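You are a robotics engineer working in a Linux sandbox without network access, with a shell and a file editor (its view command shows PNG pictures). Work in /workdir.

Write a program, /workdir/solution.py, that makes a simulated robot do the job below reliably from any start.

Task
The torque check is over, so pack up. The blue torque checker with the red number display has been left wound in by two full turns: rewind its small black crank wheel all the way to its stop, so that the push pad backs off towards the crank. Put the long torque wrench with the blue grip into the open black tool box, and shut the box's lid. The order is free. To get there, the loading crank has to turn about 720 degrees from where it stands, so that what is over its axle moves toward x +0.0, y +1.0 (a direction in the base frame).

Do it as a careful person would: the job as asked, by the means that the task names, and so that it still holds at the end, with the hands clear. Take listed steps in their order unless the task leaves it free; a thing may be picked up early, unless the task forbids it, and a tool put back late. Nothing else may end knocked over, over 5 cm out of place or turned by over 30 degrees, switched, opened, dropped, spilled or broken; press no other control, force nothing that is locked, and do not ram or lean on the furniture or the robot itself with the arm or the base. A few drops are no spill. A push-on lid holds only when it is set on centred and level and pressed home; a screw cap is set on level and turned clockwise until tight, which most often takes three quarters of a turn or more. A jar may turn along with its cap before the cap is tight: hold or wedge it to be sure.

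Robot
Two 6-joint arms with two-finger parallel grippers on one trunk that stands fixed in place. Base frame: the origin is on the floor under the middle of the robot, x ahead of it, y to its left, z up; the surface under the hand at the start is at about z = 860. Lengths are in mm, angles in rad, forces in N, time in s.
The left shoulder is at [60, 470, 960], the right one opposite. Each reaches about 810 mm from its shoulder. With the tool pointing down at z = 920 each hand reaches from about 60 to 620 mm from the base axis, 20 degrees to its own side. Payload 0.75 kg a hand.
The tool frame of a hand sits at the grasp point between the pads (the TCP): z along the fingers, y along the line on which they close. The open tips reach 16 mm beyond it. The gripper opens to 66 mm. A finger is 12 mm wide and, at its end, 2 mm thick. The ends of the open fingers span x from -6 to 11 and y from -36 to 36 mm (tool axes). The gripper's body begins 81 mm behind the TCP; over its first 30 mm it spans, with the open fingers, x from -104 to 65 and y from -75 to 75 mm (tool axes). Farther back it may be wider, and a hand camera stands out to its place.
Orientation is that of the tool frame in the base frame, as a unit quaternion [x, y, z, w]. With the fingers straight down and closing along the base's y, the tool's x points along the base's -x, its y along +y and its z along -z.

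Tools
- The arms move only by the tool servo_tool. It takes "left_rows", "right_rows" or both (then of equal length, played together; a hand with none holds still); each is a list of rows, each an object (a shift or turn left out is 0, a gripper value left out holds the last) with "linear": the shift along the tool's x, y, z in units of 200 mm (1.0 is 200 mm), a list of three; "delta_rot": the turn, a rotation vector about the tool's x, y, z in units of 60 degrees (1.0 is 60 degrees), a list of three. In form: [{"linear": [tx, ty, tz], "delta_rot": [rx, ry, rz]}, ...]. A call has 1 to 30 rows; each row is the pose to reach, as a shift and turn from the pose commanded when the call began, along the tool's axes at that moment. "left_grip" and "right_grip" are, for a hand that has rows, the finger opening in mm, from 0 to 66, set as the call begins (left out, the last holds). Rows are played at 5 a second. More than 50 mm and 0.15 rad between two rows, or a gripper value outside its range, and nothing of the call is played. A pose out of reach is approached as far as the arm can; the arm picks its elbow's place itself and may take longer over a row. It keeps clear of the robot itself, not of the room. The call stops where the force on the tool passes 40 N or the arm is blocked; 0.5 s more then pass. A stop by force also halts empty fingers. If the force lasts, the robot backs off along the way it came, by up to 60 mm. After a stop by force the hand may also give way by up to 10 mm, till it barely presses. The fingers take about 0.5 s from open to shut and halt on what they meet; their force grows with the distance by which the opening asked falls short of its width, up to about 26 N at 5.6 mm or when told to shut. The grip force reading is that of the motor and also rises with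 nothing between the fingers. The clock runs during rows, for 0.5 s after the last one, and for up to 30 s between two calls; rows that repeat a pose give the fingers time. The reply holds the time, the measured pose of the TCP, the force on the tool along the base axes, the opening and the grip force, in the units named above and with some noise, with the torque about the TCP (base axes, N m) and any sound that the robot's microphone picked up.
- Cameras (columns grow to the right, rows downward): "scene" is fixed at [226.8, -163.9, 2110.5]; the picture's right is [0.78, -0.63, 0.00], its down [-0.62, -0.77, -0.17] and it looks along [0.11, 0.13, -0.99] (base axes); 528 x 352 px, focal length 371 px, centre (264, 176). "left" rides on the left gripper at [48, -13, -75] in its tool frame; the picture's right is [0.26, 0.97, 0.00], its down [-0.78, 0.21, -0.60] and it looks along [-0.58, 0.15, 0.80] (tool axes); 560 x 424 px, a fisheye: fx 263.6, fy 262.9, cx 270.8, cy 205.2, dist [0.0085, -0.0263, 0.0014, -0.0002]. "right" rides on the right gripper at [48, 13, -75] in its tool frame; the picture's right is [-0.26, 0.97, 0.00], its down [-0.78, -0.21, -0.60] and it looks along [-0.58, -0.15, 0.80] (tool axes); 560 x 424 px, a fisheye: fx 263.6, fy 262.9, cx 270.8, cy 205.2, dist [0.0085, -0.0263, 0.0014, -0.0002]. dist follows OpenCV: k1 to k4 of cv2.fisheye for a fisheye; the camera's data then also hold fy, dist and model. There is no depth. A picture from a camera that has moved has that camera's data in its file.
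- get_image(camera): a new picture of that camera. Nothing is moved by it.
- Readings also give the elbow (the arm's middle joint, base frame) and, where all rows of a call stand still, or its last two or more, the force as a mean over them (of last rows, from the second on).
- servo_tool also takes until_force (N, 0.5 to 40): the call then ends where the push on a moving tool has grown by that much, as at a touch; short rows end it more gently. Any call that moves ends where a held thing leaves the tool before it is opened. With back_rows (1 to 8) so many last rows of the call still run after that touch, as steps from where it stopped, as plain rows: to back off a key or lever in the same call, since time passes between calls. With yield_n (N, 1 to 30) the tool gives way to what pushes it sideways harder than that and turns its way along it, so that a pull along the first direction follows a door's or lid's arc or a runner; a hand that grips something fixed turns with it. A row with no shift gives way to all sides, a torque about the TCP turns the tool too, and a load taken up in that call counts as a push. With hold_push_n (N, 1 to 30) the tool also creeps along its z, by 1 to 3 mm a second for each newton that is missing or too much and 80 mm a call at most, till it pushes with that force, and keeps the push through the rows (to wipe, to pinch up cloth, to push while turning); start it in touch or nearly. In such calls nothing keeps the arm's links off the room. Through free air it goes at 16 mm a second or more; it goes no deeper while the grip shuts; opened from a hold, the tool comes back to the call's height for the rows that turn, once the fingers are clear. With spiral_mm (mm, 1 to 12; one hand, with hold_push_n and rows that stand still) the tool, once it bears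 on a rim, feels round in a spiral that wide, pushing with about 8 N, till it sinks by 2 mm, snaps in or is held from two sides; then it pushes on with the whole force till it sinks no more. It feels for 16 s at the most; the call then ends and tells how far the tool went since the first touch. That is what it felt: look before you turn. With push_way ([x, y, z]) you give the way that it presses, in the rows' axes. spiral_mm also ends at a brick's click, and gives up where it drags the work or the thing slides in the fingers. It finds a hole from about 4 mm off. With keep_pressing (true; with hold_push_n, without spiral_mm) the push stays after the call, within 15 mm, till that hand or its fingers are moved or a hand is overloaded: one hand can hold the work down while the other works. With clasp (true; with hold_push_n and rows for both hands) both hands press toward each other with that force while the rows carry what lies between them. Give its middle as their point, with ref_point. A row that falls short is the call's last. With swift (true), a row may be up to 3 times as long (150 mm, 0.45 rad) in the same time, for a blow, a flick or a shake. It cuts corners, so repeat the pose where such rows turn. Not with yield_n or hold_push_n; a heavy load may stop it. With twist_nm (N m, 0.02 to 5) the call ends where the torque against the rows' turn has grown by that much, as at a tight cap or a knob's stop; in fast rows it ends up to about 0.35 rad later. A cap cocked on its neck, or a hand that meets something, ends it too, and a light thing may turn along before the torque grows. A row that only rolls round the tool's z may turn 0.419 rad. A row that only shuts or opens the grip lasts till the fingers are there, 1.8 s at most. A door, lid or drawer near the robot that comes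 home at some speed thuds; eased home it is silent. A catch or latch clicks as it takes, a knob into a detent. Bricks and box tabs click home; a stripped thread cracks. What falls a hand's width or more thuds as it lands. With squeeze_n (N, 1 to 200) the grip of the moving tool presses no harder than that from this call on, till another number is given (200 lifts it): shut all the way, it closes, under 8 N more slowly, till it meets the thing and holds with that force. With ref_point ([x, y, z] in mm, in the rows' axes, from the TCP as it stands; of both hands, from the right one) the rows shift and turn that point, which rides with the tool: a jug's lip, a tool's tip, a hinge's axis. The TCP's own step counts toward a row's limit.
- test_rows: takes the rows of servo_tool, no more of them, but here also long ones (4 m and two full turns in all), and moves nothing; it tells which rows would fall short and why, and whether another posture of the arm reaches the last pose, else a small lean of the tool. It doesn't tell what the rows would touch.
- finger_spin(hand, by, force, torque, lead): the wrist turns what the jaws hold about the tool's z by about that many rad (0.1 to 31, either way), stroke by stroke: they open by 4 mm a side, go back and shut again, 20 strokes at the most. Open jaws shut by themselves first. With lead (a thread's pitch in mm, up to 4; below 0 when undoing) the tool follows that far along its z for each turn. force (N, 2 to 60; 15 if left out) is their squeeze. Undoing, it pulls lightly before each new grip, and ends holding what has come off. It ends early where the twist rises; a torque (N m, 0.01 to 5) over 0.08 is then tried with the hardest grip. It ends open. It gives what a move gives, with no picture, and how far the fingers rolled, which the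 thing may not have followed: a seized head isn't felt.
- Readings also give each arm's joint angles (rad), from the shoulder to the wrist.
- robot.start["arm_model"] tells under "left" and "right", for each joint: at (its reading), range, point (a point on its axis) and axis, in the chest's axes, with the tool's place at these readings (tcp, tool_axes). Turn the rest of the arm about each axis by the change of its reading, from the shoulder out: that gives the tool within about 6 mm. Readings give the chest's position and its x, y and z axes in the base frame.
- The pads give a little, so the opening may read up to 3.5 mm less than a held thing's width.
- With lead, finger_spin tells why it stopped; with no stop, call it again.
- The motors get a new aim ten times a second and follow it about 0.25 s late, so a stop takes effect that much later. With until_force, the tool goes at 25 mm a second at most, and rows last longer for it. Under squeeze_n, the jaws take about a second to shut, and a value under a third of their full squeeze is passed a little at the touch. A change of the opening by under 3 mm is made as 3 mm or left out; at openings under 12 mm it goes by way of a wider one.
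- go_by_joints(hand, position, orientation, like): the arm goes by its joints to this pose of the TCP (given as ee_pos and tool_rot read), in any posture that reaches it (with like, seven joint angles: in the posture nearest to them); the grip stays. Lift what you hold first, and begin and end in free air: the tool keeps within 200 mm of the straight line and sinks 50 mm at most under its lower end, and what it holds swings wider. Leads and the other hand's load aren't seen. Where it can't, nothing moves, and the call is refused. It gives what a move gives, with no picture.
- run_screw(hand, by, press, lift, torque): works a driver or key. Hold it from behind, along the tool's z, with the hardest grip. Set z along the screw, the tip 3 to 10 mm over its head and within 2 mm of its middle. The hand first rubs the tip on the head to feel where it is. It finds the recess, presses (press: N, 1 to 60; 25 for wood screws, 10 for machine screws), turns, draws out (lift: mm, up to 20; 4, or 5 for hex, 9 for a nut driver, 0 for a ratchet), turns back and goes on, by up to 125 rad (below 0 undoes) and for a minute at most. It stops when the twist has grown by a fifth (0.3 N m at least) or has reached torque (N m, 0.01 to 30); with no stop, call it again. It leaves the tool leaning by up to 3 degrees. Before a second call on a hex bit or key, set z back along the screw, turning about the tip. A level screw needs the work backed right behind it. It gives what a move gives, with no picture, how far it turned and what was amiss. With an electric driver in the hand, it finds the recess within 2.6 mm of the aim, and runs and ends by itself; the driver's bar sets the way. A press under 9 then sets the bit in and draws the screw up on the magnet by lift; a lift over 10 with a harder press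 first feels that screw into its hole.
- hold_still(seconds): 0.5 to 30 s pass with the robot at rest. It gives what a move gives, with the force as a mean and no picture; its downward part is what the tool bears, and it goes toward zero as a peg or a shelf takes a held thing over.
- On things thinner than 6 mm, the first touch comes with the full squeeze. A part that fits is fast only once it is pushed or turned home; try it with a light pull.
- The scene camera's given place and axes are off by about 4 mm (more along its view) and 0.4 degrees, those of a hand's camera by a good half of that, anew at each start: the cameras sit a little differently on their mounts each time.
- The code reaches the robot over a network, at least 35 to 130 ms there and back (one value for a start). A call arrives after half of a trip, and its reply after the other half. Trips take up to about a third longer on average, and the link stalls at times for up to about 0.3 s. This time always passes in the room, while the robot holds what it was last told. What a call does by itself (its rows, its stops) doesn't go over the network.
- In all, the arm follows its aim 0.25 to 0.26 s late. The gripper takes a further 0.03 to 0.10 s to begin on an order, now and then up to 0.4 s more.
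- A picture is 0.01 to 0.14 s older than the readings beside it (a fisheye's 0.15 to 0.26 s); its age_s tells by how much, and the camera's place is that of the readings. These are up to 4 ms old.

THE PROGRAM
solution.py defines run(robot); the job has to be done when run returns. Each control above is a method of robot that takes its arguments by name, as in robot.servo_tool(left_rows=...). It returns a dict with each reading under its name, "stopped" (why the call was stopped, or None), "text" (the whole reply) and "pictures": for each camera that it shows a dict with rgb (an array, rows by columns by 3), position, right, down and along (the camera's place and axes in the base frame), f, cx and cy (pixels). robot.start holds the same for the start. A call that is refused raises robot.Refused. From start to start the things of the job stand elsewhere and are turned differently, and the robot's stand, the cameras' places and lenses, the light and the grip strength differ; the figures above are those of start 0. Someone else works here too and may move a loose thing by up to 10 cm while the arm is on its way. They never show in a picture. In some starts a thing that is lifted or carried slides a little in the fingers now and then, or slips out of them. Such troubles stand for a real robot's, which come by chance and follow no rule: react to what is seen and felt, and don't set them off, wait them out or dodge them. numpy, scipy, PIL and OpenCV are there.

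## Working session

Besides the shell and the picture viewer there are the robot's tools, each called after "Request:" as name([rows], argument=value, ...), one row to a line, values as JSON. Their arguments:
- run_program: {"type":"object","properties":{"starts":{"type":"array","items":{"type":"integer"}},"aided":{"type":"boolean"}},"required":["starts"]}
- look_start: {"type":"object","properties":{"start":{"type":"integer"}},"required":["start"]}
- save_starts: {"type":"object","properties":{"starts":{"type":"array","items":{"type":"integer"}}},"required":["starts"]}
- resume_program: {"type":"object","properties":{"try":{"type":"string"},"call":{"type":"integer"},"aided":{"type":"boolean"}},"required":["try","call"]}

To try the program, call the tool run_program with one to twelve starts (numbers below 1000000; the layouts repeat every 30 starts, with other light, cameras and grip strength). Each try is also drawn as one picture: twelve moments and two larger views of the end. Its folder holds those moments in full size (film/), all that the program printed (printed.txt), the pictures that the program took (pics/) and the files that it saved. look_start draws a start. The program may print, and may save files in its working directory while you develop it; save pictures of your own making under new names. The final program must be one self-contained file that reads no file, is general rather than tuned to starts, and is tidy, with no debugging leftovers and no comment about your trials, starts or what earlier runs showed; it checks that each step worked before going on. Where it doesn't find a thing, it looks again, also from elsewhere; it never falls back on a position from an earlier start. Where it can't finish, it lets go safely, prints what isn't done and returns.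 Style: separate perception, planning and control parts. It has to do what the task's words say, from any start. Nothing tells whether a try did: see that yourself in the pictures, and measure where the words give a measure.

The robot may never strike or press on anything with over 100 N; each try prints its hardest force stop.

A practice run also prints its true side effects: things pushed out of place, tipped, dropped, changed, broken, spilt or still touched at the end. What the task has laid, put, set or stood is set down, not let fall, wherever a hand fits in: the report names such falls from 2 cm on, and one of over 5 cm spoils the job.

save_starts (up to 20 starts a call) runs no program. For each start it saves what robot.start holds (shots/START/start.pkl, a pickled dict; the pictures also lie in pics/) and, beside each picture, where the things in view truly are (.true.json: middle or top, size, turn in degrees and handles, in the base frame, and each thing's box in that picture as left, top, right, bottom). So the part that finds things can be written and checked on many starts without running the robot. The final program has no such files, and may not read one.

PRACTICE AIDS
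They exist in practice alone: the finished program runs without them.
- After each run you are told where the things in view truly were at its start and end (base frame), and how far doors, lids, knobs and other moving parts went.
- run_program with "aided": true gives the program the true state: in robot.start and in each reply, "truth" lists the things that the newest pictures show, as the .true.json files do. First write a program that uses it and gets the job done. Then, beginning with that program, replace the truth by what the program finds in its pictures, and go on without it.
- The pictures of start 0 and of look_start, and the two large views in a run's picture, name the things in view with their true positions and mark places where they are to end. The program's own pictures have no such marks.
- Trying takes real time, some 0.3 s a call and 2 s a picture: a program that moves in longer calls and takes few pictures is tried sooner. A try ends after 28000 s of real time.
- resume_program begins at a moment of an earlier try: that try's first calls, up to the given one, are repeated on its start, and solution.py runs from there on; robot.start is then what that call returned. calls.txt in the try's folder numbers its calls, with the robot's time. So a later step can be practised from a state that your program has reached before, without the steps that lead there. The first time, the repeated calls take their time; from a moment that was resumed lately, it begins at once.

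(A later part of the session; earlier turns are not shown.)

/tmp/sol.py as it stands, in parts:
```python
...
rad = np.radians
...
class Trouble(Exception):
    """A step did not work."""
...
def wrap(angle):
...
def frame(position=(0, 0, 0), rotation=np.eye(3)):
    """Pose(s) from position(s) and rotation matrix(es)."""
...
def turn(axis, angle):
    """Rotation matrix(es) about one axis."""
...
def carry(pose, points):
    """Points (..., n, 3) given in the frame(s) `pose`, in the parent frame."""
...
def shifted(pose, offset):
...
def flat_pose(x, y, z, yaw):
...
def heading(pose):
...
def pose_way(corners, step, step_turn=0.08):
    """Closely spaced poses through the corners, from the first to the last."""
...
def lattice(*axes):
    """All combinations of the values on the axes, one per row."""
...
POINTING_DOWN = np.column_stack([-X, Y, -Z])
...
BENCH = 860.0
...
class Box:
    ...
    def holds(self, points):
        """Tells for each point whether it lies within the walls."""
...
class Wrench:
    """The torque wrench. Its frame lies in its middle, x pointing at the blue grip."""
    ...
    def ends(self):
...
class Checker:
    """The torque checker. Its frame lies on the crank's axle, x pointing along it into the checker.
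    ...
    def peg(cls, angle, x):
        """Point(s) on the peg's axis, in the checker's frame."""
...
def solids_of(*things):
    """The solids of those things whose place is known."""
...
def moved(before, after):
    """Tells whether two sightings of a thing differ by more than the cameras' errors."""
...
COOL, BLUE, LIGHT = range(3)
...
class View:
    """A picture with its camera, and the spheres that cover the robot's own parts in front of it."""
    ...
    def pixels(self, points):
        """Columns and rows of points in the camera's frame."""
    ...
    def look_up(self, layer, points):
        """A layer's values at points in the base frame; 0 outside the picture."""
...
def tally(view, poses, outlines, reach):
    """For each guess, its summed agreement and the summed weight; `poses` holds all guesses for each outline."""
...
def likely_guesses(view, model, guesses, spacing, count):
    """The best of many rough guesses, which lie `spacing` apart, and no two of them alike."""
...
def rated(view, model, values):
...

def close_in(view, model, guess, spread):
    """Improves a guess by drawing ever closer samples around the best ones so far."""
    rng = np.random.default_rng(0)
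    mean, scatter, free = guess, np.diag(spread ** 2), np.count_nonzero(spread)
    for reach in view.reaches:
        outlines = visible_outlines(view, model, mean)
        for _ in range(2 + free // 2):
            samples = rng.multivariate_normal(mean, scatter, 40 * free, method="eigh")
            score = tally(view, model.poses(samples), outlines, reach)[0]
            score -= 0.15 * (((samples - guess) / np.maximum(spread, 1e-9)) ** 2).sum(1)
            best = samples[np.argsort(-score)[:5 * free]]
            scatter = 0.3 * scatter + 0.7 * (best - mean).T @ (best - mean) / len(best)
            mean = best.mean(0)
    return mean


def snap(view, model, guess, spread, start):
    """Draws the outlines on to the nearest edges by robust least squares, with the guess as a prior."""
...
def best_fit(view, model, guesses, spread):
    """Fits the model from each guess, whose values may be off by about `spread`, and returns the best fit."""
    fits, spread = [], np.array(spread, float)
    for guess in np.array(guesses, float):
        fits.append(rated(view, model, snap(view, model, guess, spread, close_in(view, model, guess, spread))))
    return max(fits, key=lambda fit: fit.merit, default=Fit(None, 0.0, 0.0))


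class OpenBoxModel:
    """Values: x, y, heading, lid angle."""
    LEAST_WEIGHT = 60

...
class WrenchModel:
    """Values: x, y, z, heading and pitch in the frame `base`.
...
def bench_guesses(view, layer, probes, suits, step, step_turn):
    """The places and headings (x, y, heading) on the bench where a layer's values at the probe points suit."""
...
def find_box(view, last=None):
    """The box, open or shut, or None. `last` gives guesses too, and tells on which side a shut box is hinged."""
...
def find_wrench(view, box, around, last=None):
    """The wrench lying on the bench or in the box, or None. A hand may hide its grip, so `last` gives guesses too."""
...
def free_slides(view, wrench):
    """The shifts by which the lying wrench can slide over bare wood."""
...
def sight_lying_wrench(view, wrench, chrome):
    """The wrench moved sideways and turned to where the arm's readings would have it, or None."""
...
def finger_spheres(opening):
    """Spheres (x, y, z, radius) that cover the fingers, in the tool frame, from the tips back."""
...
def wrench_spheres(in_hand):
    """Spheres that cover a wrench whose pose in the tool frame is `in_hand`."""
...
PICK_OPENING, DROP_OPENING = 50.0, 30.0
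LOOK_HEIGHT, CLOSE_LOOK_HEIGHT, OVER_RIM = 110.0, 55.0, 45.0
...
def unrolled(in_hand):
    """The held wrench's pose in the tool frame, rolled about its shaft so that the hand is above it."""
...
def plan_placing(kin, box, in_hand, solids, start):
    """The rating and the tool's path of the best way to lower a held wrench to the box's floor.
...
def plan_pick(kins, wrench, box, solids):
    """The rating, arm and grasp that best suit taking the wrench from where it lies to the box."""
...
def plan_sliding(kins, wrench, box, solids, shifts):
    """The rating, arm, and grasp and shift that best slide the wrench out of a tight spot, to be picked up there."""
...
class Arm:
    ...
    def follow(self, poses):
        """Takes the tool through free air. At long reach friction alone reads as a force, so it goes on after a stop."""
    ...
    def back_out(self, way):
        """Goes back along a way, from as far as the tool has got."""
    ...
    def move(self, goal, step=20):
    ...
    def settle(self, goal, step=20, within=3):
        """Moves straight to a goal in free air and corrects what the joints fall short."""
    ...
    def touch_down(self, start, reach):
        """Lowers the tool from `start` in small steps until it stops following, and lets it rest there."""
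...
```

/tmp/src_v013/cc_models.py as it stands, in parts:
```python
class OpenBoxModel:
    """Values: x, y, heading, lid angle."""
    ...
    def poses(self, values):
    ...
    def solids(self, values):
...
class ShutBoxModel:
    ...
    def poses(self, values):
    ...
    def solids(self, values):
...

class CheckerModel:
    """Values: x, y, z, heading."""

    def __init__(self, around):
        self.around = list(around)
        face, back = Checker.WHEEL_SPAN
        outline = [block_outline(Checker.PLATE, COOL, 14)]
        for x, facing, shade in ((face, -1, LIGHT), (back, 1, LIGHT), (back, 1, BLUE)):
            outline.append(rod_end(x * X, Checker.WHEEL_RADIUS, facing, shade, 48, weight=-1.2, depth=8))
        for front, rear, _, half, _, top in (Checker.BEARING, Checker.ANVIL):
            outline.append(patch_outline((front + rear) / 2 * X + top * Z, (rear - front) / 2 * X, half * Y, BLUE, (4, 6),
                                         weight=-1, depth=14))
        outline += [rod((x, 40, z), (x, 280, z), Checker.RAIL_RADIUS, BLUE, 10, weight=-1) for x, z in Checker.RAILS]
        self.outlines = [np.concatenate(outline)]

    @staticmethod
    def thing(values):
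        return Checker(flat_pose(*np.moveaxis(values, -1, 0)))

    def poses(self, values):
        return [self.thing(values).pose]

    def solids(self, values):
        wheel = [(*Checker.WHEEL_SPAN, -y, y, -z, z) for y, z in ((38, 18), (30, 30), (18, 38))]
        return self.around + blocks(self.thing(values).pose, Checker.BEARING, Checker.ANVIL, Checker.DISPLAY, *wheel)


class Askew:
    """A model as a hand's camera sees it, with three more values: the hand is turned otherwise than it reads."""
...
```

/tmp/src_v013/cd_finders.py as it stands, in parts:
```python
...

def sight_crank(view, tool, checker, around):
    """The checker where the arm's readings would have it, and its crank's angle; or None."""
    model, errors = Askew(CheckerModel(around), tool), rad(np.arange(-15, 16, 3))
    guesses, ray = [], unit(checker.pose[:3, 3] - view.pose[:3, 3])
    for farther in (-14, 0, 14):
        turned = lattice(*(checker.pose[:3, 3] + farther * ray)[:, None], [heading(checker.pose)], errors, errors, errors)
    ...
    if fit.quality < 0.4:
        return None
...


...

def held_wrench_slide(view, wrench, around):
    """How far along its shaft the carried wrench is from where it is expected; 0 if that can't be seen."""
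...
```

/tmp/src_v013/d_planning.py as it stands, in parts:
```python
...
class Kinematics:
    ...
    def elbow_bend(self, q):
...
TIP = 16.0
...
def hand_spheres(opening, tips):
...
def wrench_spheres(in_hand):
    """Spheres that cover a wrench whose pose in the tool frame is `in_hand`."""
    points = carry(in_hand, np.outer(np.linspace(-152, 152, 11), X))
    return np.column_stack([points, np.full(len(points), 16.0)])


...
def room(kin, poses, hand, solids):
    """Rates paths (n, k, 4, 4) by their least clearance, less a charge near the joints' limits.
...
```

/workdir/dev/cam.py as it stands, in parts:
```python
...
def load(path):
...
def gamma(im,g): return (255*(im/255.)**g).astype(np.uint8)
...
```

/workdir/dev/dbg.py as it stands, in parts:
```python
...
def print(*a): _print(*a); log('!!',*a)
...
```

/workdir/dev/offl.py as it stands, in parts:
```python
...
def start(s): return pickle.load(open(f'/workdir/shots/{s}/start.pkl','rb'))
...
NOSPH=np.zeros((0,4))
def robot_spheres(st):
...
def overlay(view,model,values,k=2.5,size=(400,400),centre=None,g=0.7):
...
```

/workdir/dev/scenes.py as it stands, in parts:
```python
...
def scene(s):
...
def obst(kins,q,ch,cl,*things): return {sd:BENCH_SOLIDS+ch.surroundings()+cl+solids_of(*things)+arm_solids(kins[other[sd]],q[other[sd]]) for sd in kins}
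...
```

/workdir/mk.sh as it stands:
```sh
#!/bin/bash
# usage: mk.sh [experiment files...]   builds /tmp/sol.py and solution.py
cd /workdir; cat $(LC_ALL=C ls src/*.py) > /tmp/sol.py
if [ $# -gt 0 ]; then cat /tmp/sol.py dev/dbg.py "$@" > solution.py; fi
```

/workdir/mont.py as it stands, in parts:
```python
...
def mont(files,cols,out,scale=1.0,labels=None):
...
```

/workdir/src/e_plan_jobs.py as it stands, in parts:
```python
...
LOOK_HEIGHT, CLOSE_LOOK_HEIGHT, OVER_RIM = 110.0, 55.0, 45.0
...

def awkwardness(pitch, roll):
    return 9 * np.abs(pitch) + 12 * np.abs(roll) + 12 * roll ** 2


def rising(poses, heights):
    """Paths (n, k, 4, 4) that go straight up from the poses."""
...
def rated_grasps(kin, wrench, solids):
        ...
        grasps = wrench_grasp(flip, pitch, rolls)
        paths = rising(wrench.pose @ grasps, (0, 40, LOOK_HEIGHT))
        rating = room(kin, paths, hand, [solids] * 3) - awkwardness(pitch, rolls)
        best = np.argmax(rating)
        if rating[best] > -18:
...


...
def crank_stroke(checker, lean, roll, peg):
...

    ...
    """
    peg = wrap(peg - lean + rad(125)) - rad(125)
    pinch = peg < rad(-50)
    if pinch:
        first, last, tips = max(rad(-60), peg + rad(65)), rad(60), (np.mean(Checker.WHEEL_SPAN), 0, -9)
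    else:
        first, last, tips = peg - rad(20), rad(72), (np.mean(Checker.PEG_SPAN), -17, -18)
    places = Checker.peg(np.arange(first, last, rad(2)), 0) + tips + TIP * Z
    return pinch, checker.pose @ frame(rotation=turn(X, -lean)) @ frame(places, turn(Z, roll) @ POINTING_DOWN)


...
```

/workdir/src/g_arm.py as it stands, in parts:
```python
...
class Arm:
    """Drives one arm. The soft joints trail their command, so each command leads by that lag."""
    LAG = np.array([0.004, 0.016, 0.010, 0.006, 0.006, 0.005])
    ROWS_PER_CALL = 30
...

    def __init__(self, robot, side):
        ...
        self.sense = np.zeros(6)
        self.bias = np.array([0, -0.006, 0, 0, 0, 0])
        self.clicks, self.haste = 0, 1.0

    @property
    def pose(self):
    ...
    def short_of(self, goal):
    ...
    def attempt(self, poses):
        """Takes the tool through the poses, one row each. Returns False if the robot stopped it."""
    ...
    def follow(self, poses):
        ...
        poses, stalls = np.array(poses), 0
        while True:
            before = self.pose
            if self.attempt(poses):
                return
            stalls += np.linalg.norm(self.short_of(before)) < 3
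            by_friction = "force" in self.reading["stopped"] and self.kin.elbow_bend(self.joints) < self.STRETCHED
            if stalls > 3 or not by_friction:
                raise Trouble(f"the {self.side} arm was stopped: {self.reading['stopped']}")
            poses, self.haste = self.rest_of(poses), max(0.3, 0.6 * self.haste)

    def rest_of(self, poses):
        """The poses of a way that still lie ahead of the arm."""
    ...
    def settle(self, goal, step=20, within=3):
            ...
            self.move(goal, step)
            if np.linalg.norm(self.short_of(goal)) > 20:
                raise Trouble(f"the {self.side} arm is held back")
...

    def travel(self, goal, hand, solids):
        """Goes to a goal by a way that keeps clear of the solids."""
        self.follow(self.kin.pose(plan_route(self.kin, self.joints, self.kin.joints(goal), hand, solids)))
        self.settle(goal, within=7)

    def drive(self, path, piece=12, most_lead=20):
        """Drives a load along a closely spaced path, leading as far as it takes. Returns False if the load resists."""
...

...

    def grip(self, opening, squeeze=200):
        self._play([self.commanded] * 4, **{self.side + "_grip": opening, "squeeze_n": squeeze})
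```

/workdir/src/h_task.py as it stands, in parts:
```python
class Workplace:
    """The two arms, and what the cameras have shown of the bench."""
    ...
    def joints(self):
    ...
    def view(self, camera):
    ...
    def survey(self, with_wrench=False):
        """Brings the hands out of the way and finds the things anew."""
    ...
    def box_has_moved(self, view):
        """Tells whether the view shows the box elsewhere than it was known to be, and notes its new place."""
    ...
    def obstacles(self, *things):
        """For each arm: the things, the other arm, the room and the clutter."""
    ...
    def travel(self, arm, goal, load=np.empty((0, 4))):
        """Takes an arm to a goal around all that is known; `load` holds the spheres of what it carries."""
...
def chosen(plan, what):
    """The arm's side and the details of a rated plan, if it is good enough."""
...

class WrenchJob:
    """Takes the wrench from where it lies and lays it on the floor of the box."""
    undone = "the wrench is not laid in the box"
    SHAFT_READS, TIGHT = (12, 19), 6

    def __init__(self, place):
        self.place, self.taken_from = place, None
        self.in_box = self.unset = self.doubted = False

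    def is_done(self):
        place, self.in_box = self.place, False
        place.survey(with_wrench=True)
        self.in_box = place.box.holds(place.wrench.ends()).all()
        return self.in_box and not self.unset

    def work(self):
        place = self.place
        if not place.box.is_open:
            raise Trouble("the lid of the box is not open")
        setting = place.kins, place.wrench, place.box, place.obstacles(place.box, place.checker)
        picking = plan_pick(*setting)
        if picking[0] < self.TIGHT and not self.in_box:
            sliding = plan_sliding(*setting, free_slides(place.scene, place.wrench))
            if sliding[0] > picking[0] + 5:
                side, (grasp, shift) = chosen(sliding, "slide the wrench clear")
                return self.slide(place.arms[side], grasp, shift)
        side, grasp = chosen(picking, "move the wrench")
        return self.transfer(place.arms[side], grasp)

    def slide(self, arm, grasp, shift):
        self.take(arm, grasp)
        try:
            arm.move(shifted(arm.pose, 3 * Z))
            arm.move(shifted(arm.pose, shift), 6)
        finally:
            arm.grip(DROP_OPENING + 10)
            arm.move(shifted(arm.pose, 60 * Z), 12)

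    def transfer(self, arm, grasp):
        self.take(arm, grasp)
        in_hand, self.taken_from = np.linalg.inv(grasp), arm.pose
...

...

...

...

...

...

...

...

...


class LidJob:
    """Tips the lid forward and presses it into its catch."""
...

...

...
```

```bash
cd /workdir; python - <<'E'
import re
def sub(path, old, new, count=1):
    s=open(path).read()
    assert s.count(old)>=1, (path, old)
    open(path,'w').write(s.replace(old,new,count))

# planning
sub('src/d_planning.py','''    """Spheres that cover a wrench whose pose in the tool frame is `in_hand`."""
    points = carry(in_hand, np.outer(np.linspace(-152, 152, 11), X))
    return np.column_stack([points, np.full(len(points), 16.0)])
''','''    """Spheres that cover a wrench whose pose in the tool frame is `in_hand`, also if it tips in the fingers."""
    points = carry(frame(rotation=turn(Y, rad([-16, 0, 16]))) @ in_hand, np.outer(np.linspace(-152, 152, 11), X))
    return np.insert(points.reshape(-1, 3), 3, 16.0, 1)
''')
sub('src/e_plan_jobs.py','''def awkwardness(pitch, roll):''','''def way_to_grip(grasp):
    """How far the fingers of a grasp at the balance point can go along the shaft before they meet the grip."""
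    finger_width = np.interp(-np.arcsin(grasp[..., 0, 2]), rad([-40, -12, 16, 40]), (13, 9, 13.5, 23))
    return Wrench.GRIP_FROM - Wrench.BALANCE - finger_width


def awkwardness(pitch, roll):''')
sub('src/e_plan_jobs.py','''        paths = rising(wrench.pose @ grasps, (0, 40, LOOK_HEIGHT))
        rating = room(kin, paths, hand, [solids] * 3) - awkwardness(pitch, rolls)
''','''        feeling = shifted(grasps, np.outer(way_to_grip(grasps), X))
        paths = wrench.pose @ np.concatenate([feeling[:, None], rising(grasps, (0, 40, LOOK_HEIGHT))], 1)
        rating = room(kin, paths, hand, [solids] * 4) - awkwardness(pitch, rolls)
''')
sub('src/e_plan_jobs.py','''    peg = wrap(peg - lean + rad(125)) - rad(125)
    pinch = peg < rad(-50)
    if pinch:
        first, last, tips = max(rad(-60), peg + rad(65)), rad(60), (np.mean(Checker.WHEEL_SPAN), 0, -9)
    else:
        first, last, tips = peg - rad(20), rad(72), (np.mean(Checker.PEG_SPAN), -17, -18)
    places = Checker.peg(np.arange(first, last, rad(2)), 0) + tips + TIP * Z
    return pinch, checker.pose @ frame(rotation=turn(X, -lean)) @ frame(places, turn(Z, roll) @ POINTING_DOWN)
''','''    peg = wrap(peg - lean + rad(155)) - rad(155)
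    pinch = peg < rad(-50)
    if pinch:
        first, last, tips, tilt = max(rad(-60), peg + rad(65)), rad(60), (np.mean(Checker.WHEEL_SPAN), 0, -9), 0
    else:
        first, last, tips, tilt = peg - rad(20), rad(58), (-45, -17, -16), rad(-10)
    attitude = turn(Y, tilt) @ turn(Z, roll) @ POINTING_DOWN
    places = Checker.peg(np.arange(first, last, rad(2)), 0) + tips - TIP * attitude[:, 2]
    return pinch, checker.pose @ frame(rotation=turn(X, -lean)) @ frame(places, attitude)
''')

# perception
sub('src/cc_models.py','''class CheckerModel:''','''class HeldWrenchModel(WrenchModel):
    """Values: how far it is slid along its shaft, shifted aside and up, and tipped about the place of the grasp."""

    def thing(self, values):
        slide, aside, up, tip = np.moveaxis(values, -1, 0)
        pivot = frame(np.stack([np.full_like(up, Wrench.BALANCE), aside, up], -1), turn(Y, tip))
        return Wrench(self.base @ pivot @ frame(np.multiply.outer(slide - Wrench.BALANCE, X)))


class CheckerModel:''')
sub('src/cd_finders.py','''def held_wrench_slide(''','''def held_wrench_droop(view, wrench):
    """By what angle the lifted wrench's grip hangs lower than expected; 0 if that can't be seen."""
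    model = HeldWrenchModel(COOL, base=wrench.pose)
    guesses = lattice(np.arange(-40, 41, 5), [0], [0], rad(np.arange(-39, 40, 3)))
    fit = best_fit(view, model, likely_guesses(view, model, guesses, (5, 1, 1, rad(3)), 4), (5, 1.5, 2, 0.05))
    return fit.values[-1] if fit.quality > 0.11 else 0.0


def held_wrench_slide(''')
sub('src/cd_finders.py','''def sight_crank(''','''def align_view(view, tool, box):
    """Turns a hand's camera to where it sees the open box in its known place, if it shows enough of it."""
    model, errors = Askew(OpenBoxModel(), tool), rad(np.arange(-9, 10, 1.5))
    place = np.array([*box.pose[:2, 3], heading(box.pose), box.lid])
    guesses = likely_guesses(view, model, lattice(*place[:, None], errors, errors, errors), (1, 1, 1, 1, *[rad(1.5)] * 3), 3)
    fit = best_fit(view, model, guesses, (6, 6, 0, 0.02, 0.03, 0.03, 0.03))
    if fit.quality > 0.35 and fit.weight > 30:
        view.pose = box.pose @ np.linalg.inv(model.poses(fit.values)[0]) @ view.pose


def sight_crank(''')

# arm
sub('src/g_arm.py','LAG = np.array([0.004, 0.016, 0.010, 0.006, 0.006, 0.005])','LAG = np.array([0.003, 0.018, 0.010, 0.005, 0.005, 0.005])')
sub('src/g_arm.py','np.array([0, -0.006, 0, 0, 0, 0])','np.array([0, -0.010, 0, 0, 0, 0])')
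sub('src/g_arm.py','''        self.clicks, self.haste = 0, 1.0
''','''        self.clicks, self.haste = 0, 1.0
        self.load = np.empty((0, 4))
''')
sub('src/g_arm.py','''        while True:
            before = self.pose
            if self.attempt(poses):
                return
            stalls += np.linalg.norm(self.short_of(before)) < 3
            by_friction = "force" in self.reading["stopped"] and self.kin.elbow_bend(self.joints) < self.STRETCHED
            if stalls > 3 or not by_friction:
                raise Trouble(f"the {self.side} arm was stopped: {self.reading['stopped']}")
            poses, self.haste = self.rest_of(poses), max(0.3, 0.6 * self.haste)
''','''        while not self.attempt(poses):
            rest = self.rest_of(poses)
            stalls += len(rest) > len(poses) - 2
            by_friction = "force" in self.reading["stopped"] and self.kin.elbow_bend(self.joints) < self.STRETCHED
            if stalls > 3 or not by_friction:
                raise Trouble(f"the {self.side} arm was stopped: {self.reading['stopped']}")
            poses, self.haste = rest, max(0.3, 0.6 * self.haste)
''')
sub('src/g_arm.py','self.short_of(goal)) > 20:','self.short_of(goal)) > 28:')
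sub('src/g_arm.py','''    def travel(self, goal, hand, solids):
        """Goes to a goal by a way that keeps clear of the solids."""
''','''    def travel(self, goal, solids):
        """Goes to a goal by a way on which the arm and its load keep clear of the solids."""
        hand = np.vstack([hand_spheres(self.opening, tips=True), self.load])
''')
sub('src/g_arm.py','piece=12, most_lead=20','piece=12, most_lead=17')
sub('src/g_arm.py','''    def grip(self, opening, squeeze=200):
''','''    def grip(self, opening, squeeze=200):
        self.load = self.load[:0]
''')
E
grep -n "def travel" -A6 src/h_task.py; ls runs/013_start9/pics | tail -30 | tr '\n' ' '
```

```text
71:    def travel(self, arm, goal, load=np.empty((0, 4))):
72-        """Takes an arm to a goal around all that is known; `load` holds the spheres of what it carries."""
73-        solids = self.obstacles(self.box, self.checker, self.wrench)[arm.side]
74-        arm.travel(goal, np.vstack([hand_spheres(arm.opening, tips=True), load]), solids)
75-
76-    def go_home(self, arm):
77-        if np.linalg.norm(arm.short_of(arm.home)) > 20:
119_scene.json 119_scene.png 120_right.json 120_right.png 122_scene.json 122_scene.png 124_scene.json 124_scene.png 125_right.json 125_right.png 127_scene.json 127_scene.png 132_scene.json 132_scene.png 134_scene.json 134_scene.png 136_scene.json 136_scene.png 139_scene.json 139_scene.png 147_scene.json 147_scene.png 148_scene.json 148_scene.png 151_left.json 151_left.png 207_left.json 207_left.png 209_scene.json 209_scene.png 
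```

```bash
cd /workdir; python - <<'E'
s=open('src/h_task.py').read()
a=s.index('class WrenchJob:'); b=s.index('class LidJob:')
new='''class WrenchJob:
    """Takes the wrench from where it lies and lays it on the floor of the box."""
    undone = "the wrench is not laid in the box"
    SHAFT_READS, TIGHT, DROOPS = (12, 19.5), 6, rad(11)

    def __init__(self, place):
        self.place, self.taken_from = place, None
        self.in_box = self.unset = self.doubted = False
        self.trims = []

    def is_done(self):
        place, self.in_box = self.place, False
        self.free_hands(self.put_back)
        place.survey(with_wrench=True)
        self.in_box = place.box.holds(place.wrench.ends()).all()
        return self.in_box and not self.unset

    def work(self):
        place = self.place
        if not place.box.is_open:
            raise Trouble("the lid of the box is not open")
        setting = place.kins, place.wrench, place.box, place.obstacles(place.box, place.checker)
        picking = plan_pick(*setting)
        if picking[0] < self.TIGHT and not self.in_box:
            sliding = plan_sliding(*setting, free_slides(place.scene, place.wrench))
            if sliding[0] > picking[0] + 5:
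                side, (grasp, shift) = chosen(sliding, "slide the wrench clear")
                return self.slide(place.arms[side], grasp, shift)
        side, grasp = chosen(picking, "move the wrench")
        arm, in_hand = place.arms[side], np.linalg.inv(grasp)
        self.take(arm, grasp)
        self.lift(arm, in_hand)
        return self.lay_in_box(arm, self.carry_over_box(arm, in_hand))

    def holding(self, arm):
        return self.SHAFT_READS[0] < arm.opening < self.SHAFT_READS[1]

    def check_hold(self, arm):
        if not self.holding(arm):
            raise Trouble("the wrench's shaft is not in the fingers")

    def check_still(self):
        """Makes sure that nobody has moved the wrench or the box. The arm may hide it, so it is doubted only once."""
        place = self.place
        view = place.view("scene")
        if place.box_has_moved(view):
            raise Trouble("the box has been moved")
        seen = find_wrench(view, place.box, solids_of(place.checker), place.wrench)
        if moved(place.wrench, seen) if seen else not self.doubted:
            self.doubted = seen is None
            raise Trouble("the wrench is not where it was")

    def approach(self, arm, grasp):
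        """Brings the open fingers over the wrench, and returns its pose as this arm's readings have it."""
        place, wrench = self.place, self.place.wrench
        arm.grip(PICK_OPENING)
        place.travel(arm, shifted(wrench.pose @ grasp, LOOK_HEIGHT * Z))
        self.check_still()
        arm.settle(shifted(wrench.pose @ grasp, CLOSE_LOOK_HEIGHT * Z), 15)
        self.check_still()
        wrench = sight_lying_wrench(place.view(arm.side), wrench, LIGHT if self.in_box else COOL) or wrench
        arm.settle(shifted(wrench.pose @ grasp, 45 * Z))
        return wrench.pose

    def come_down(self, arm, hold):
        """Lowers the fingers around the wrench to the ground that it lies on, and shuts them."""
        arm.grip(DROP_OPENING + 10)
        arm.move(shifted(hold, 22 * Z), 8)
        arm.touch_down(shifted(hold, 22 * Z), 36)
        self.pinch(arm)

    def pinch(self, arm):
        arm.grip(DROP_OPENING - 3)
        arm.touch_down(arm.pose, 8)
        arm.grip(0)

    def regrip(self, arm, hold):
        arm.grip(DROP_OPENING + 7)
        arm.move(shifted(hold, 3 * Z), 8)
        self.pinch(arm)

    def leave(self, arm):
        arm.grip(DROP_OPENING + 10)
        arm.move(shifted(arm.pose, 60 * Z), 12)

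    def slide(self, arm, grasp, shift):
        lying = self.approach(arm, grasp)
        try:
            self.come_down(arm, lying @ grasp)
            if arm.opening < self.SHAFT_READS[0]:
                raise Trouble("the wrench is not in the fingers")
            arm.move(shifted(arm.pose, 3 * Z))
            arm.move(shifted(arm.pose, shift), 6)
        finally:
            self.leave(arm)

    def take(self, arm, grasp):
        """Feels where the wrench's thick grip begins, and from that takes its shaft where it balances."""
        lying, way = self.approach(arm, grasp), way_to_grip(grasp)
        try:
            self.come_down(arm, lying @ grasp)
            self.check_hold(arm)
            first, along, thin, thick = arm.pose, lying[:3, 0], way - 24, way + 24
            for _ in range(3):
                self.regrip(arm, shifted(first, (thin + thick) / 2 * along))
                shift = -arm.short_of(first) @ along
                thin, thick = (thin, shift) if arm.opening > self.SHAFT_READS[1] else (shift, thick)
            self.regrip(arm, shifted(first, ((thin + thick) / 2 - way + sum(self.trims)) * along))
            self.check_hold(arm)
        except Trouble:
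            self.leave(arm)
            raise

    def lift(self, arm, in_hand):
        """Lifts the wrench and looks whether it stays level. If not, it is to be taken nearer its low end."""
        self.place.wrench, self.taken_from, self.unset = None, arm.pose, True
        arm.load = wrench_spheres(in_hand)
        arm.move(shifted(self.taken_from, LOOK_HEIGHT * Z), 12)
        self.check_hold(arm)
        droop = held_wrench_droop(self.place.view(arm.side), Wrench(arm.pose @ unrolled(in_hand)))
        arm.load = wrench_spheres(unrolled(in_hand) @ frame(rotation=turn(Y, droop)))
        if abs(droop) > self.DROOPS and len(self.trims) < 3:
            self.trims.append(6 * np.sign(droop))
            raise Trouble("the wrench droops in the fingers")

    def carry_over_box(self, arm, in_hand):
        """Brings the wrench to the start of its way down into the box, and returns that way."""
        place, sighted = self.place, False
        for _ in range(5):
            solids = place.obstacles(place.box, place.checker)[arm.side]
            rating, path = plan_placing(arm.kin, place.box, in_hand, solids, arm.joints)
            chosen((rating, arm.side, path), "lay the wrench in the box")
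            place.travel(arm, path[0])
            self.check_hold(arm)
            view = place.view("scene")
            if place.box_has_moved(view):
                continue
            slide = held_wrench_slide(view, Wrench(arm.pose @ in_hand), place.box.solids())
            if abs(slide) < (9 if sighted else 4):
                return path
            in_hand, sighted = shifted(in_hand, slide * in_hand[:3, 0]), True
        raise Trouble("the wrench can't be lined up with the box")

    def lay_in_box(self, arm, path):
        way = pose_way(path[:-1], 12, 0.04)
        try:
            arm.follow(way[1:])
            arm.settle(way[-1])
            self.set_down(arm, way[-1], 44, DROP_OPENING)
        finally:
            arm.back_out(way)

    def set_down(self, arm, start, reach, opening):
        arm.touch_down(start, reach)
        self.check_hold(arm)
        arm.grip(opening)
        self.unset = False

    def free_hands(self, put_away):
        for arm in self.place.arms.values():
            if len(arm.load) and self.holding(arm):
                put_away(arm)
            elif len(arm.load):
                arm.grip(0)

    def put_back(self, arm):
        """Sets the held wrench down where it was taken from."""
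        over, near = (shifted(self.taken_from, height * Z) for height in (LOOK_HEIGHT, 20))
        self.place.travel(arm, over)
        arm.move(near, 8)
        self.set_down(arm, near, 32, DROP_OPENING + 10)
        arm.move(over, 12)

    def put_down(self, arm):
        """Sets the held wrench down on whatever lies below."""
        self.set_down(arm, arm.pose, arm.pose[2, 3] - BENCH, DROP_OPENING + 10)
        self.leave(arm)


'''
s=s[:a]+new+s[b:]
s=s.replace('''    def travel(self, arm, goal, load=np.empty((0, 4))):
        """Takes an arm to a goal around all that is known; `load` holds the spheres of what it carries."""
        solids = self.obstacles(self.box, self.checker, self.wrench)[arm.side]
        arm.travel(goal, np.vstack([hand_spheres(arm.opening, tips=True), load]), solids)
''','''    def travel(self, arm, goal):
        """Takes an arm to a goal around all that is known."""
        arm.travel(goal, self.obstacles(self.box, self.checker, self.wrench)[arm.side])
''')
open('src/h_task.py','w').write(s)
E
./mk.sh; cat > dev/t_look.py <<'E'
from scenes import *
def handview(pic,tool,side):
    sg=-1 if side=='left' else 1
    inT=frame((48,13*sg,-75),Rotation.from_matrix(np.column_stack([(-0.26*sg,0.97,0),(-0.78,-0.21*sg,-0.60),(-0.58,-0.15*sg,0.80)])).as_matrix())
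    c=tool@inT; p=dict(pic); p.update(position=c[:3,3],right=c[:3,0],down=c[:3,1],along=c[:3,2]); f=finger_spheres(30)
    return View(p,np.column_stack([carry(tool,f[:,:3]),f[:,3]]))
def wt(view,wr,box):
    m=WrenchModel(LIGHT,box.solids(),wr); return rated(view,m,np.zeros(5)).weight
for s in range(20):
    kins,q,box,ch,w,cl=scene(s); so=obst(kins,q,ch,cl,box,ch); st=start(s)
    r,side,g=plan_pick(kins,w,box,so)
    r2,path=plan_placing(kins[side],box,np.linalg.inv(g),so[side],kins[side].joints(w.pose@g))
    wr=path[-1]@np.linalg.inv(g); wr=flat_pose(*wr[:3,3],heading(wr))
    out=[wt(View(st['pictures']['scene'],robot_spheres(st)),wr,box),wt(handview(st['pictures'][side],path[0],side),wr,box)]
    for sd,p in Workplace.LOOKOUTS:
        T=frame(p,POINTING_DOWN); out+=['%.0f(%.0f)'%(wt(handview(st['pictures'][sd],T,sd),wr,box),room(kins[sd],T[None,None],hand_spheres(66,True),[so[sd]])[0])]
    print(s,'%.0f %.0f'%(r,r2),side,box.pose[:2,3].round(),'%.0f'%np.degrees(heading(box.pose)),out)
E
cd dev; python t_look.py
```

```text
0 22 21 right [ 454. -213.] -18 [np.float64(82.0), np.float64(46.0), '63(-inf)', '4(-inf)', '0(28)', '0(28)']
1 11 21 right [426. -65.] -74 [np.float64(82.0), np.float64(11.0), '50(-inf)', '72(-inf)', '0(28)', '0(28)']
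2 15 13 right [405.  98.] 85 [np.float64(80.0), np.float64(0.0), '75(-inf)', '52(-inf)', '0(28)', '37(28)']
3 12 17 right [332.  77.] -90 [np.float64(82.0), np.float64(82.0), '78(-inf)', '82(-inf)', '0(28)', '23(28)']
4 12 10 right [437.   9.] 91 [np.float64(80.0), np.float64(7.0), '1(-inf)', '0(-inf)', '0(28)', '6(28)']
5 -4 -8 right [467. 140.] -104 [np.float64(82.0), np.float64(0.0), '66(-inf)', '28(-inf)', '0(28)', '53(28)']
6 11 10 right [401. 150.] -100 [np.float64(82.0), np.float64(0.0), '65(-inf)', '70(-inf)', '0(28)', '53(28)']
7 22 22 right [381. -54.] -97 [np.float64(82.0), np.float64(36.0), '82(-inf)', '82(-inf)', '0(28)', '0(28)']
8 6 10 right [421. 108.] -88 [np.float64(82.0), np.float64(0.0), '74(-inf)', '58(-inf)', '0(28)', '41(28)']
9 -4 7 right [378. 166.] 82 [np.float64(82.0), np.float64(0.0), '65(-inf)', '82(-inf)', '0(28)', '53(28)']
10 16 14 right [465. -84.] 79 [np.float64(82.0), np.float64(31.0), '0(-inf)', '0(-inf)', '18(28)', '0(28)']
11 20 20 right [310. 105.] 90 [np.float64(82.0), np.float64(22.0), '64(-inf)', '81(-inf)', '0(28)', '11(28)']
12 21 22 right [419.  18.] -90 [np.float64(82.0), np.float64(22.0), '69(-inf)', '62(-inf)', '0(28)', '8(28)']
13 20 19 right [410.   3.] -86 [np.float64(82.0), np.float64(21.0), '69(-inf)', '82(-inf)', '0(28)', '3(28)']
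14 22 22 right [362. -72.] -90 [np.float64(82.0), np.float64(36.0), '82(-inf)', '82(-inf)', '0(28)', '0(28)']
15 2 4 right [436. 109.] -98 [np.float64(82.0), np.float64(0.0), '68(-inf)', '39(-inf)', '0(28)', '46(28)']
16 9 13 right [ 455. -112.] -35 [np.float64(82.0), np.float64(38.0), '35(-inf)', '64(-inf)', '0(28)', '0(28)']
17 14 14 right [389. 107.] 85 [np.float64(80.0), np.float64(0.0), '75(-inf)', '82(-inf)', '0(28)', '37(28)']
18 19 19 right [425. -73.] 58 [np.float64(82.0), np.float64(82.0), '36(-inf)', '0(-inf)', '2(28)', '0(28)']
19 22 21 right [420. -48.] -90 [np.float64(82.0), np.float64(25.0), '58(-inf)', '76(-inf)', '2(28)', '0(28)']
```

```bash
cd /workdir/dev; cat > t_in.py <<'E'
from scenes import *
import glob
ims=[]
fs=sorted(glob.glob('/workdir/runs/013_start9/pics/*_scene.png')); print([f[-13:-10] for f in fs])
for n in (9,):
  for f in [fs[14],fs[15]]:
    p=load(f); v=View(p,NOSPH); box=find_box(v)
    m=WrenchModel(LIGHT,box.solids())
    g=np.array([[x,y,877,rad(-95.3),0] for x in range(340,400,4) for y in range(150,210,4)])
    fit=best_fit(v,m,likely_guesses(v,m,g,(4,4,1,1,1),3),(4,4,0,0.05,0)); print(fit)
    c=np.array(v.pixels(carry(np.linalg.inv(v.pose),box.pose[None,:3,3])))[:,0]
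    ims.append(overlay(v,m,fit.values,4,(560,560),c,0.6))
    M=np.array([[4,0,280-c[0]*4],[0,4,280-c[1]*4]]); ims.append(gamma(cv2.warpAffine(np.ascontiguousarray(p['rgb'][:,:,::-1]),M,(560,560),flags=cv2.INTER_CUBIC),0.6))
mont(ims[:2],2,'/workdir/v/a.png',1)
E
python t_in.py; python ../lg.py 013 'lay_in|set_down' | awk '/==/{p=($2=="013_start9")} p' | cut -c1-200 | head
```

```text
['000', '001', '005', '010', '034', '038', '040', '065', '070', '088', '091', '094', '097', '100', '103', '106', '109', '112', '114', '117', '119', '122', '124', '127', '132', '134', '136', '139', '147', '148', '209']
Fit(values=array([361.1 , 181.93, 877.  ,  -1.62,   0.  ]), weight=np.float64(82.0), quality=np.float64(0.7661993445419684))
Fit(values=array([361.12, 183.04, 877.  ,  -1.62,   0.  ]), weight=np.float64(82.0), quality=np.float64(0.7590527883390101))
== 013_start9
94 r transfer>lay_in_box 18 [376.2 141.1 910.6] o15.2 F [-17 -28 -5] e0.62 W[369, 173, 893] -93/8 B[383, 160] 82 L105.0
95 r lay_in_box>settle 1 [376.5 142.2 907.4] o15.2 F [-18 -29 -4] e0.60 W[369, 174, 890] -93/7 B[383, 160] 82 L105.0 x2
99 r lay_in_box>set_down>touch_down 1 [376.2 144.7 893.9] o15.1 F [-1 -2 2] e0.64 W[368, 177, 878] -93/6 B[383, 160] 82 L105.0 x4
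99 r set_down>touch_down>relax 1 [376.5 144.7 894] o15.1 F [15 23 2] e0.66 W[368, 177, 878] -93/6 B[383, 160] 82 L105.0
101 r lay_in_box>set_down>grip 4 [376.5 144.3 893.9] o30.1 F [1 0 -2] e0.66 W[366, 177, 877] -93/0 B[383, 160] 82 L105.0
105 r transfer>lay_in_box>back_out 17 [376.7 151.8 1086.7] o30.1 F [-10 -13 -8] e0.62 W[366, 177, 877] -93/0 B[383, 160] 82 L105.0
```

View /workdir/v/a.png

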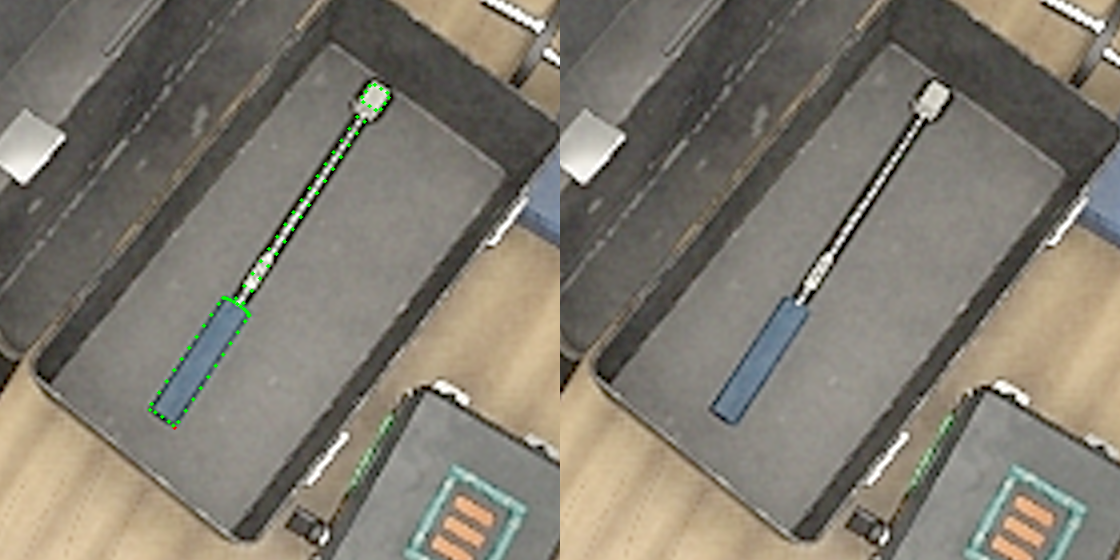

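```bash
cd /workdir/dev; cat > t_in2.py <<'E'
from scenes import *
import glob,sol
fs=sorted(glob.glob('/workdir/runs/013_start9/pics/*_scene.png'))
p=load(fs[14]); view=View(p,NOSPH); box=find_box(view)
step, step_turn, height = 7, rad(6), BENCH + Wrench.RADIUS
on_grip, beside_grip = [(90, 0), (140, 0)], [(90, -32), (90, 32), (140, -32), (140, 32), (35, 0), (195, 0)]
T=flat_pose(361,182,0,-1.62); print(view.look_up(view.shades[BLUE],carry(T,np.insert(on_grip + beside_grip, 2, height, 1))))
places = bench_guesses(view, view.shades[BLUE], np.insert(on_grip + beside_grip, 2, height, 1),lambda blue: blue[:, :2].max(1) > 2 * blue[:, 2:].max(1) + 0.6, step, step_turn)
guesses = np.insert(places, [2, 3], (height, 0), 1)
inside = box.holds(carry(flat_pose(*guesses[:, :4].T), np.outer(np.linspace(-130, 130, 5), X)))
some=guesses[inside.all(1)] + (0, 0, box.FLOOR, 0, 0); print(len(some))
m=WrenchModel(LIGHT,box.solids())
for g in likely_guesses(view, m, some, (step, step, 1, step_turn, 1), 5): print(g,best_fit(view,m,[g],(8,8,0,0.08,0)))
near=some[(np.abs(some[:,:2]-(361,182)).max(1)<8)&(np.abs(wrap(some[:,3]+1.62))<0.1)]
for g in near: print(g,tally(view,m.poses(g[None]),[m.outlines[0][::2]],4)[:,0],best_fit(view,m,[g],(8,8,0,0.08,0)).quality)
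E
python t_in2.py
```

```text
[5.   4.66 0.   0.   0.   0.   0.   0.  ]
439
[347.   189.   877.     4.82   0.  ] Fit(values=array([355.8 , 182.75, 877.  ,   4.72,   0.  ]), weight=np.float64(80.0), quality=np.float64(0.23449344635009767))
[375.  189.  877.    4.5   0. ] Fit(values=array([367.42, 182.22, 877.  ,   4.6 ,   0.  ]), weight=np.float64(82.0), quality=np.float64(0.14719298990761362))
[340.   168.   877.     4.82   0.  ] Fit(values=array([355.55, 182.44, 877.  ,   4.72,   0.  ]), weight=np.float64(80.0), quality=np.float64(0.21792275905609132))
[375.  168.  877.    4.5   0. ] Fit(values=array([367.25, 181.74, 877.  ,   4.61,   0.  ]), weight=np.float64(82.0), quality=np.float64(0.13765346713182403))
[396.   175.   877.     4.29   0.  ] Fit(values=array([372.31, 181.66, 877.  ,   4.57,   0.  ]), weight=np.float64(82.0), quality=np.float64(0.28864879142947314))
[354.   175.   877.     4.61   0.  ] [ 4.29 41.  ] 0.7626569794445504
[354.   182.   877.     4.61   0.  ] [ 4.7 41. ] 0.22431540489196777
[354.   189.   877.     4.61   0.  ] [ 4.46 41.  ] 0.2188486337661743
[361.   175.   877.     4.61   0.  ] [10.94 41.  ] 0.1234057472973335
[361.   182.   877.     4.61   0.  ] [12.14 41.  ] 0.12083492046449243
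[361.   189.   877.     4.61   0.  ] [11.42 41.  ] 0.7632605855057879
[368.   175.   877.     4.61   0.  ] [11.26 41.  ] 0.11661435336601443
[368.   182.   877.     4.61   0.  ] [10.89 41.  ] 0.1148001508014958
[368.   189.   877.     4.61   0.  ] [10.55 41.  ] 0.11906822716317526
[354.   175.   877.     4.71   0.  ] [10.32 40.  ] 0.22645514011383056
[354.   182.   877.     4.71   0.  ] [10.77 40.  ] 0.2336030960083008
[354.   189.   877.     4.71   0.  ] [10.89 40.  ] 0.2289949893951416
[361.   175.   877.     4.71   0.  ] [ 9.93 40.  ] 0.23690872192382811
[361.   182.   877.     4.71   0.  ] [11.74 40.  ] 0.23285861015319825
[361.   189.   877.     4.71   0.  ] [11.46 40.  ] 0.23278460502624512
[368.   189.   877.     4.71   0.  ] [ 6.98 40.  ] 0.23307559490203858
```

```bash
cd /workdir; python - <<'E'
def sub(path, old, new, count=1):
    s=open(path).read()
    assert s.count(old)>=1, (path, old)
    open(path,'w').write(s.replace(old,new,count))
p='src/c_perception.py'
sub(p,'def close_in(view, model, guess, spread):','def close_in(view, model, guess, spread, reaches):')
sub(p,'''    for reach in view.reaches:
        outlines = visible''','''    for reach in reaches:
        outlines = visible''')
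sub(p,'''    """Fits the model from each guess, whose values may be off by about `spread`, and returns the best fit."""
    fits, spread = [], np.array(spread, float)
    for guess in np.array(guesses, float):
        fits.append(rated(view, model, snap(view, model, guess, spread, close_in(view, model, guess, spread))))
''','''    """Fits the model from each guess, whose values may be off by about `spread`, and returns the best fit.

    Blur widens the reach of a fit but hides thin lines, so it is tried both with and without.
    """
    fits, spread = [], np.array(spread, float)
    for guess in np.array(guesses, float):
        starts = np.array([close_in(view, model, guess, spread, reaches) for reaches in (view.reaches, view.reaches[-2:])])
        start = max(starts, key=lambda values: rated(view, model, values).merit)
        fits.append(rated(view, model, snap(view, model, guess, spread, start)))
''')
E
cp /tmp/sol.py /tmp/sol_old.py; ./mk.sh; ls dev; ls runs | tr '\n' ' '; cat dev/cam.py | head -30
```

```text
cam.py
dbg.py
kin.py
lib0.py
none.py
offl.py
scenes.py
t_a.py
t_b.py
t_box.py
t_c.py
t_cal.py
t_cal2.py
t_cal3.py
t_cal4.py
t_chk.py
t_col.py
t_crank.py
t_d.py
t_dbg.py
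t_find.py
t_held.py
t_held2.py
t_held3.py
t_in.py
t_in2.py
t_lag.py
t_look.py
t_plan.py
t_probe.py
t_rand.py
t_wr.py
t_zoom.py
x_crank.py
x_fr.py
x_hold.py
x_lid.py
x_rim.py
x_views.py
002_start0 003_start1 004_start0 005_start1 005_start7 006_start0 006_start1 007_start0 007_start5 007_start9 008_start10 008_start7 009_start0 010_start0 011_start0 011_start1 012_start12 012_start2 012_start3 012_start4 012_start5 012_start9 013_start4 013_start5 013_start6 013_start7 013_start8 013_start9 014_start6 015_start5 016_start5 017_start11 017_start19 017_start4 017_start5 017_start6 017_start7 import numpy as np, cv2, json
def load(path):
    p=json.load(open(path[:-4]+'.json')); p['rgb']=cv2.imread(path)[:,:,::-1].copy(); return p
def proj(p,X):
    X=np.asarray(X,float)-np.asarray(p['position']); c=np.stack([X@np.asarray(p[k]) for k in('right','down','along')],-1)
    if p.get('model')=='fisheye':
        r=np.hypot(c[...,0],c[...,1])+1e-9; t=np.arctan2(r,c[...,2]); k=p['dist']; td=t*(1+k[0]*t**2+k[1]*t**4+k[2]*t**6+k[3]*t**8)
        return np.stack([p['cx']+p['f']*td*c[...,0]/r,p['cy']+p['fy']*td*c[...,1]/r],-1)
    return np.stack([p['cx']+p['f']*c[...,0]/c[...,2],p['cy']+p['f']*c[...,1]/c[...,2]],-1)
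def warp(p,origin,u,v,ur,vr,res):
    a=np.arange(ur[0],ur[1],res); b=np.arange(vr[0],vr[1],res)
    X=np.asarray(origin,float)+a[None,:,None]*np.asarray(u,float)+b[:,None,None]*np.asarray(v,float)
    m=proj(p,X).astype(np.float32)
    return cv2.remap(np.ascontiguousarray(p['rgb'][:,:,::-1]),m[...,0],m[...,1],cv2.INTER_CUBIC)
def grid(im,ur,vr,res,step,col=(0,255,255)):
    ov=im.copy()
    for a in np.arange(np.ceil(ur[0]/step)*step,ur[1],step):
        x=int(round((a-ur[0])/res)); cv2.line(ov,(x,0),(x,im.shape[0]),col,1)
    for b in np.arange(np.ceil(vr[0]/step)*step,vr[1],step):
        y=int(round((b-vr[0])/res)); cv2.line(ov,(0,y),(im.shape[1],y),col,1)
    im=cv2.addWeighted(ov,0.25,im,0.75,0)
    for a in np.arange(np.ceil(ur[0]/step)*step,ur[1],step):
        cv2.putText(im,str(int(a)),(int((a-ur[0])/res)-8,10),0,0.33,(0,0,255),1)
    for b in np.arange(np.ceil(vr[0]/step)*step,vr[1],step):
        cv2.putText(im,str(int(b)),(0,int((b-vr[0])/res)+4),0,0.33,(0,0,255),1)
    return im
def gamma(im,g): return (255*(im/255.)**g).astype(np.uint8)
def truth_of(s):
    th={}
    for c in ['scene','left','right']:
```

```bash
cd /workdir/dev; cat ../runs/013_start9/pics/112_scene.json | cut -c1-400; echo; head -5 ../runs/013_start9/calls.txt; grep -n get_image ../runs/013_start9/calls.txt | head -20 | cut -c1-80
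```

```text
{"position": [357.4, -144.2, 2105.0], "right": [0.854, 0.5202, 0.0], "down": [0.5046, -0.8283, -0.2434], "along": [-0.1266, 0.2079, -0.9699], "f": 393.0, "cx": 264.0, "cy": 176.0, "age_s": 0.078}

1 0.1 s get_image
2 7.8 s servo_tool
3 11.4 s servo_tool
4 11.5 s get_image
5 15.0 s servo_tool
1:1 0.1 s get_image
4:4 11.5 s get_image
8:8 16.6 s get_image
9:9 18.9 s get_image
28:28 41.7 s get_image
31:31 52.5 s get_image
33:33 56.1 s get_image
34:34 58.4 s get_image
54:54 82.9 s get_image
59:59 87.8 s get_image
73:73 111.5 s get_image
75:75 120.2 s get_image
76:76 121.2 s get_image
78:78 126.8 s get_image
80:80 135.4 s get_image
81:81 136.4 s get_image
83:83 142.1 s get_image
85:85 150.6 s get_image
86:86 151.6 s get_image
88:88 157.2 s get_image
```

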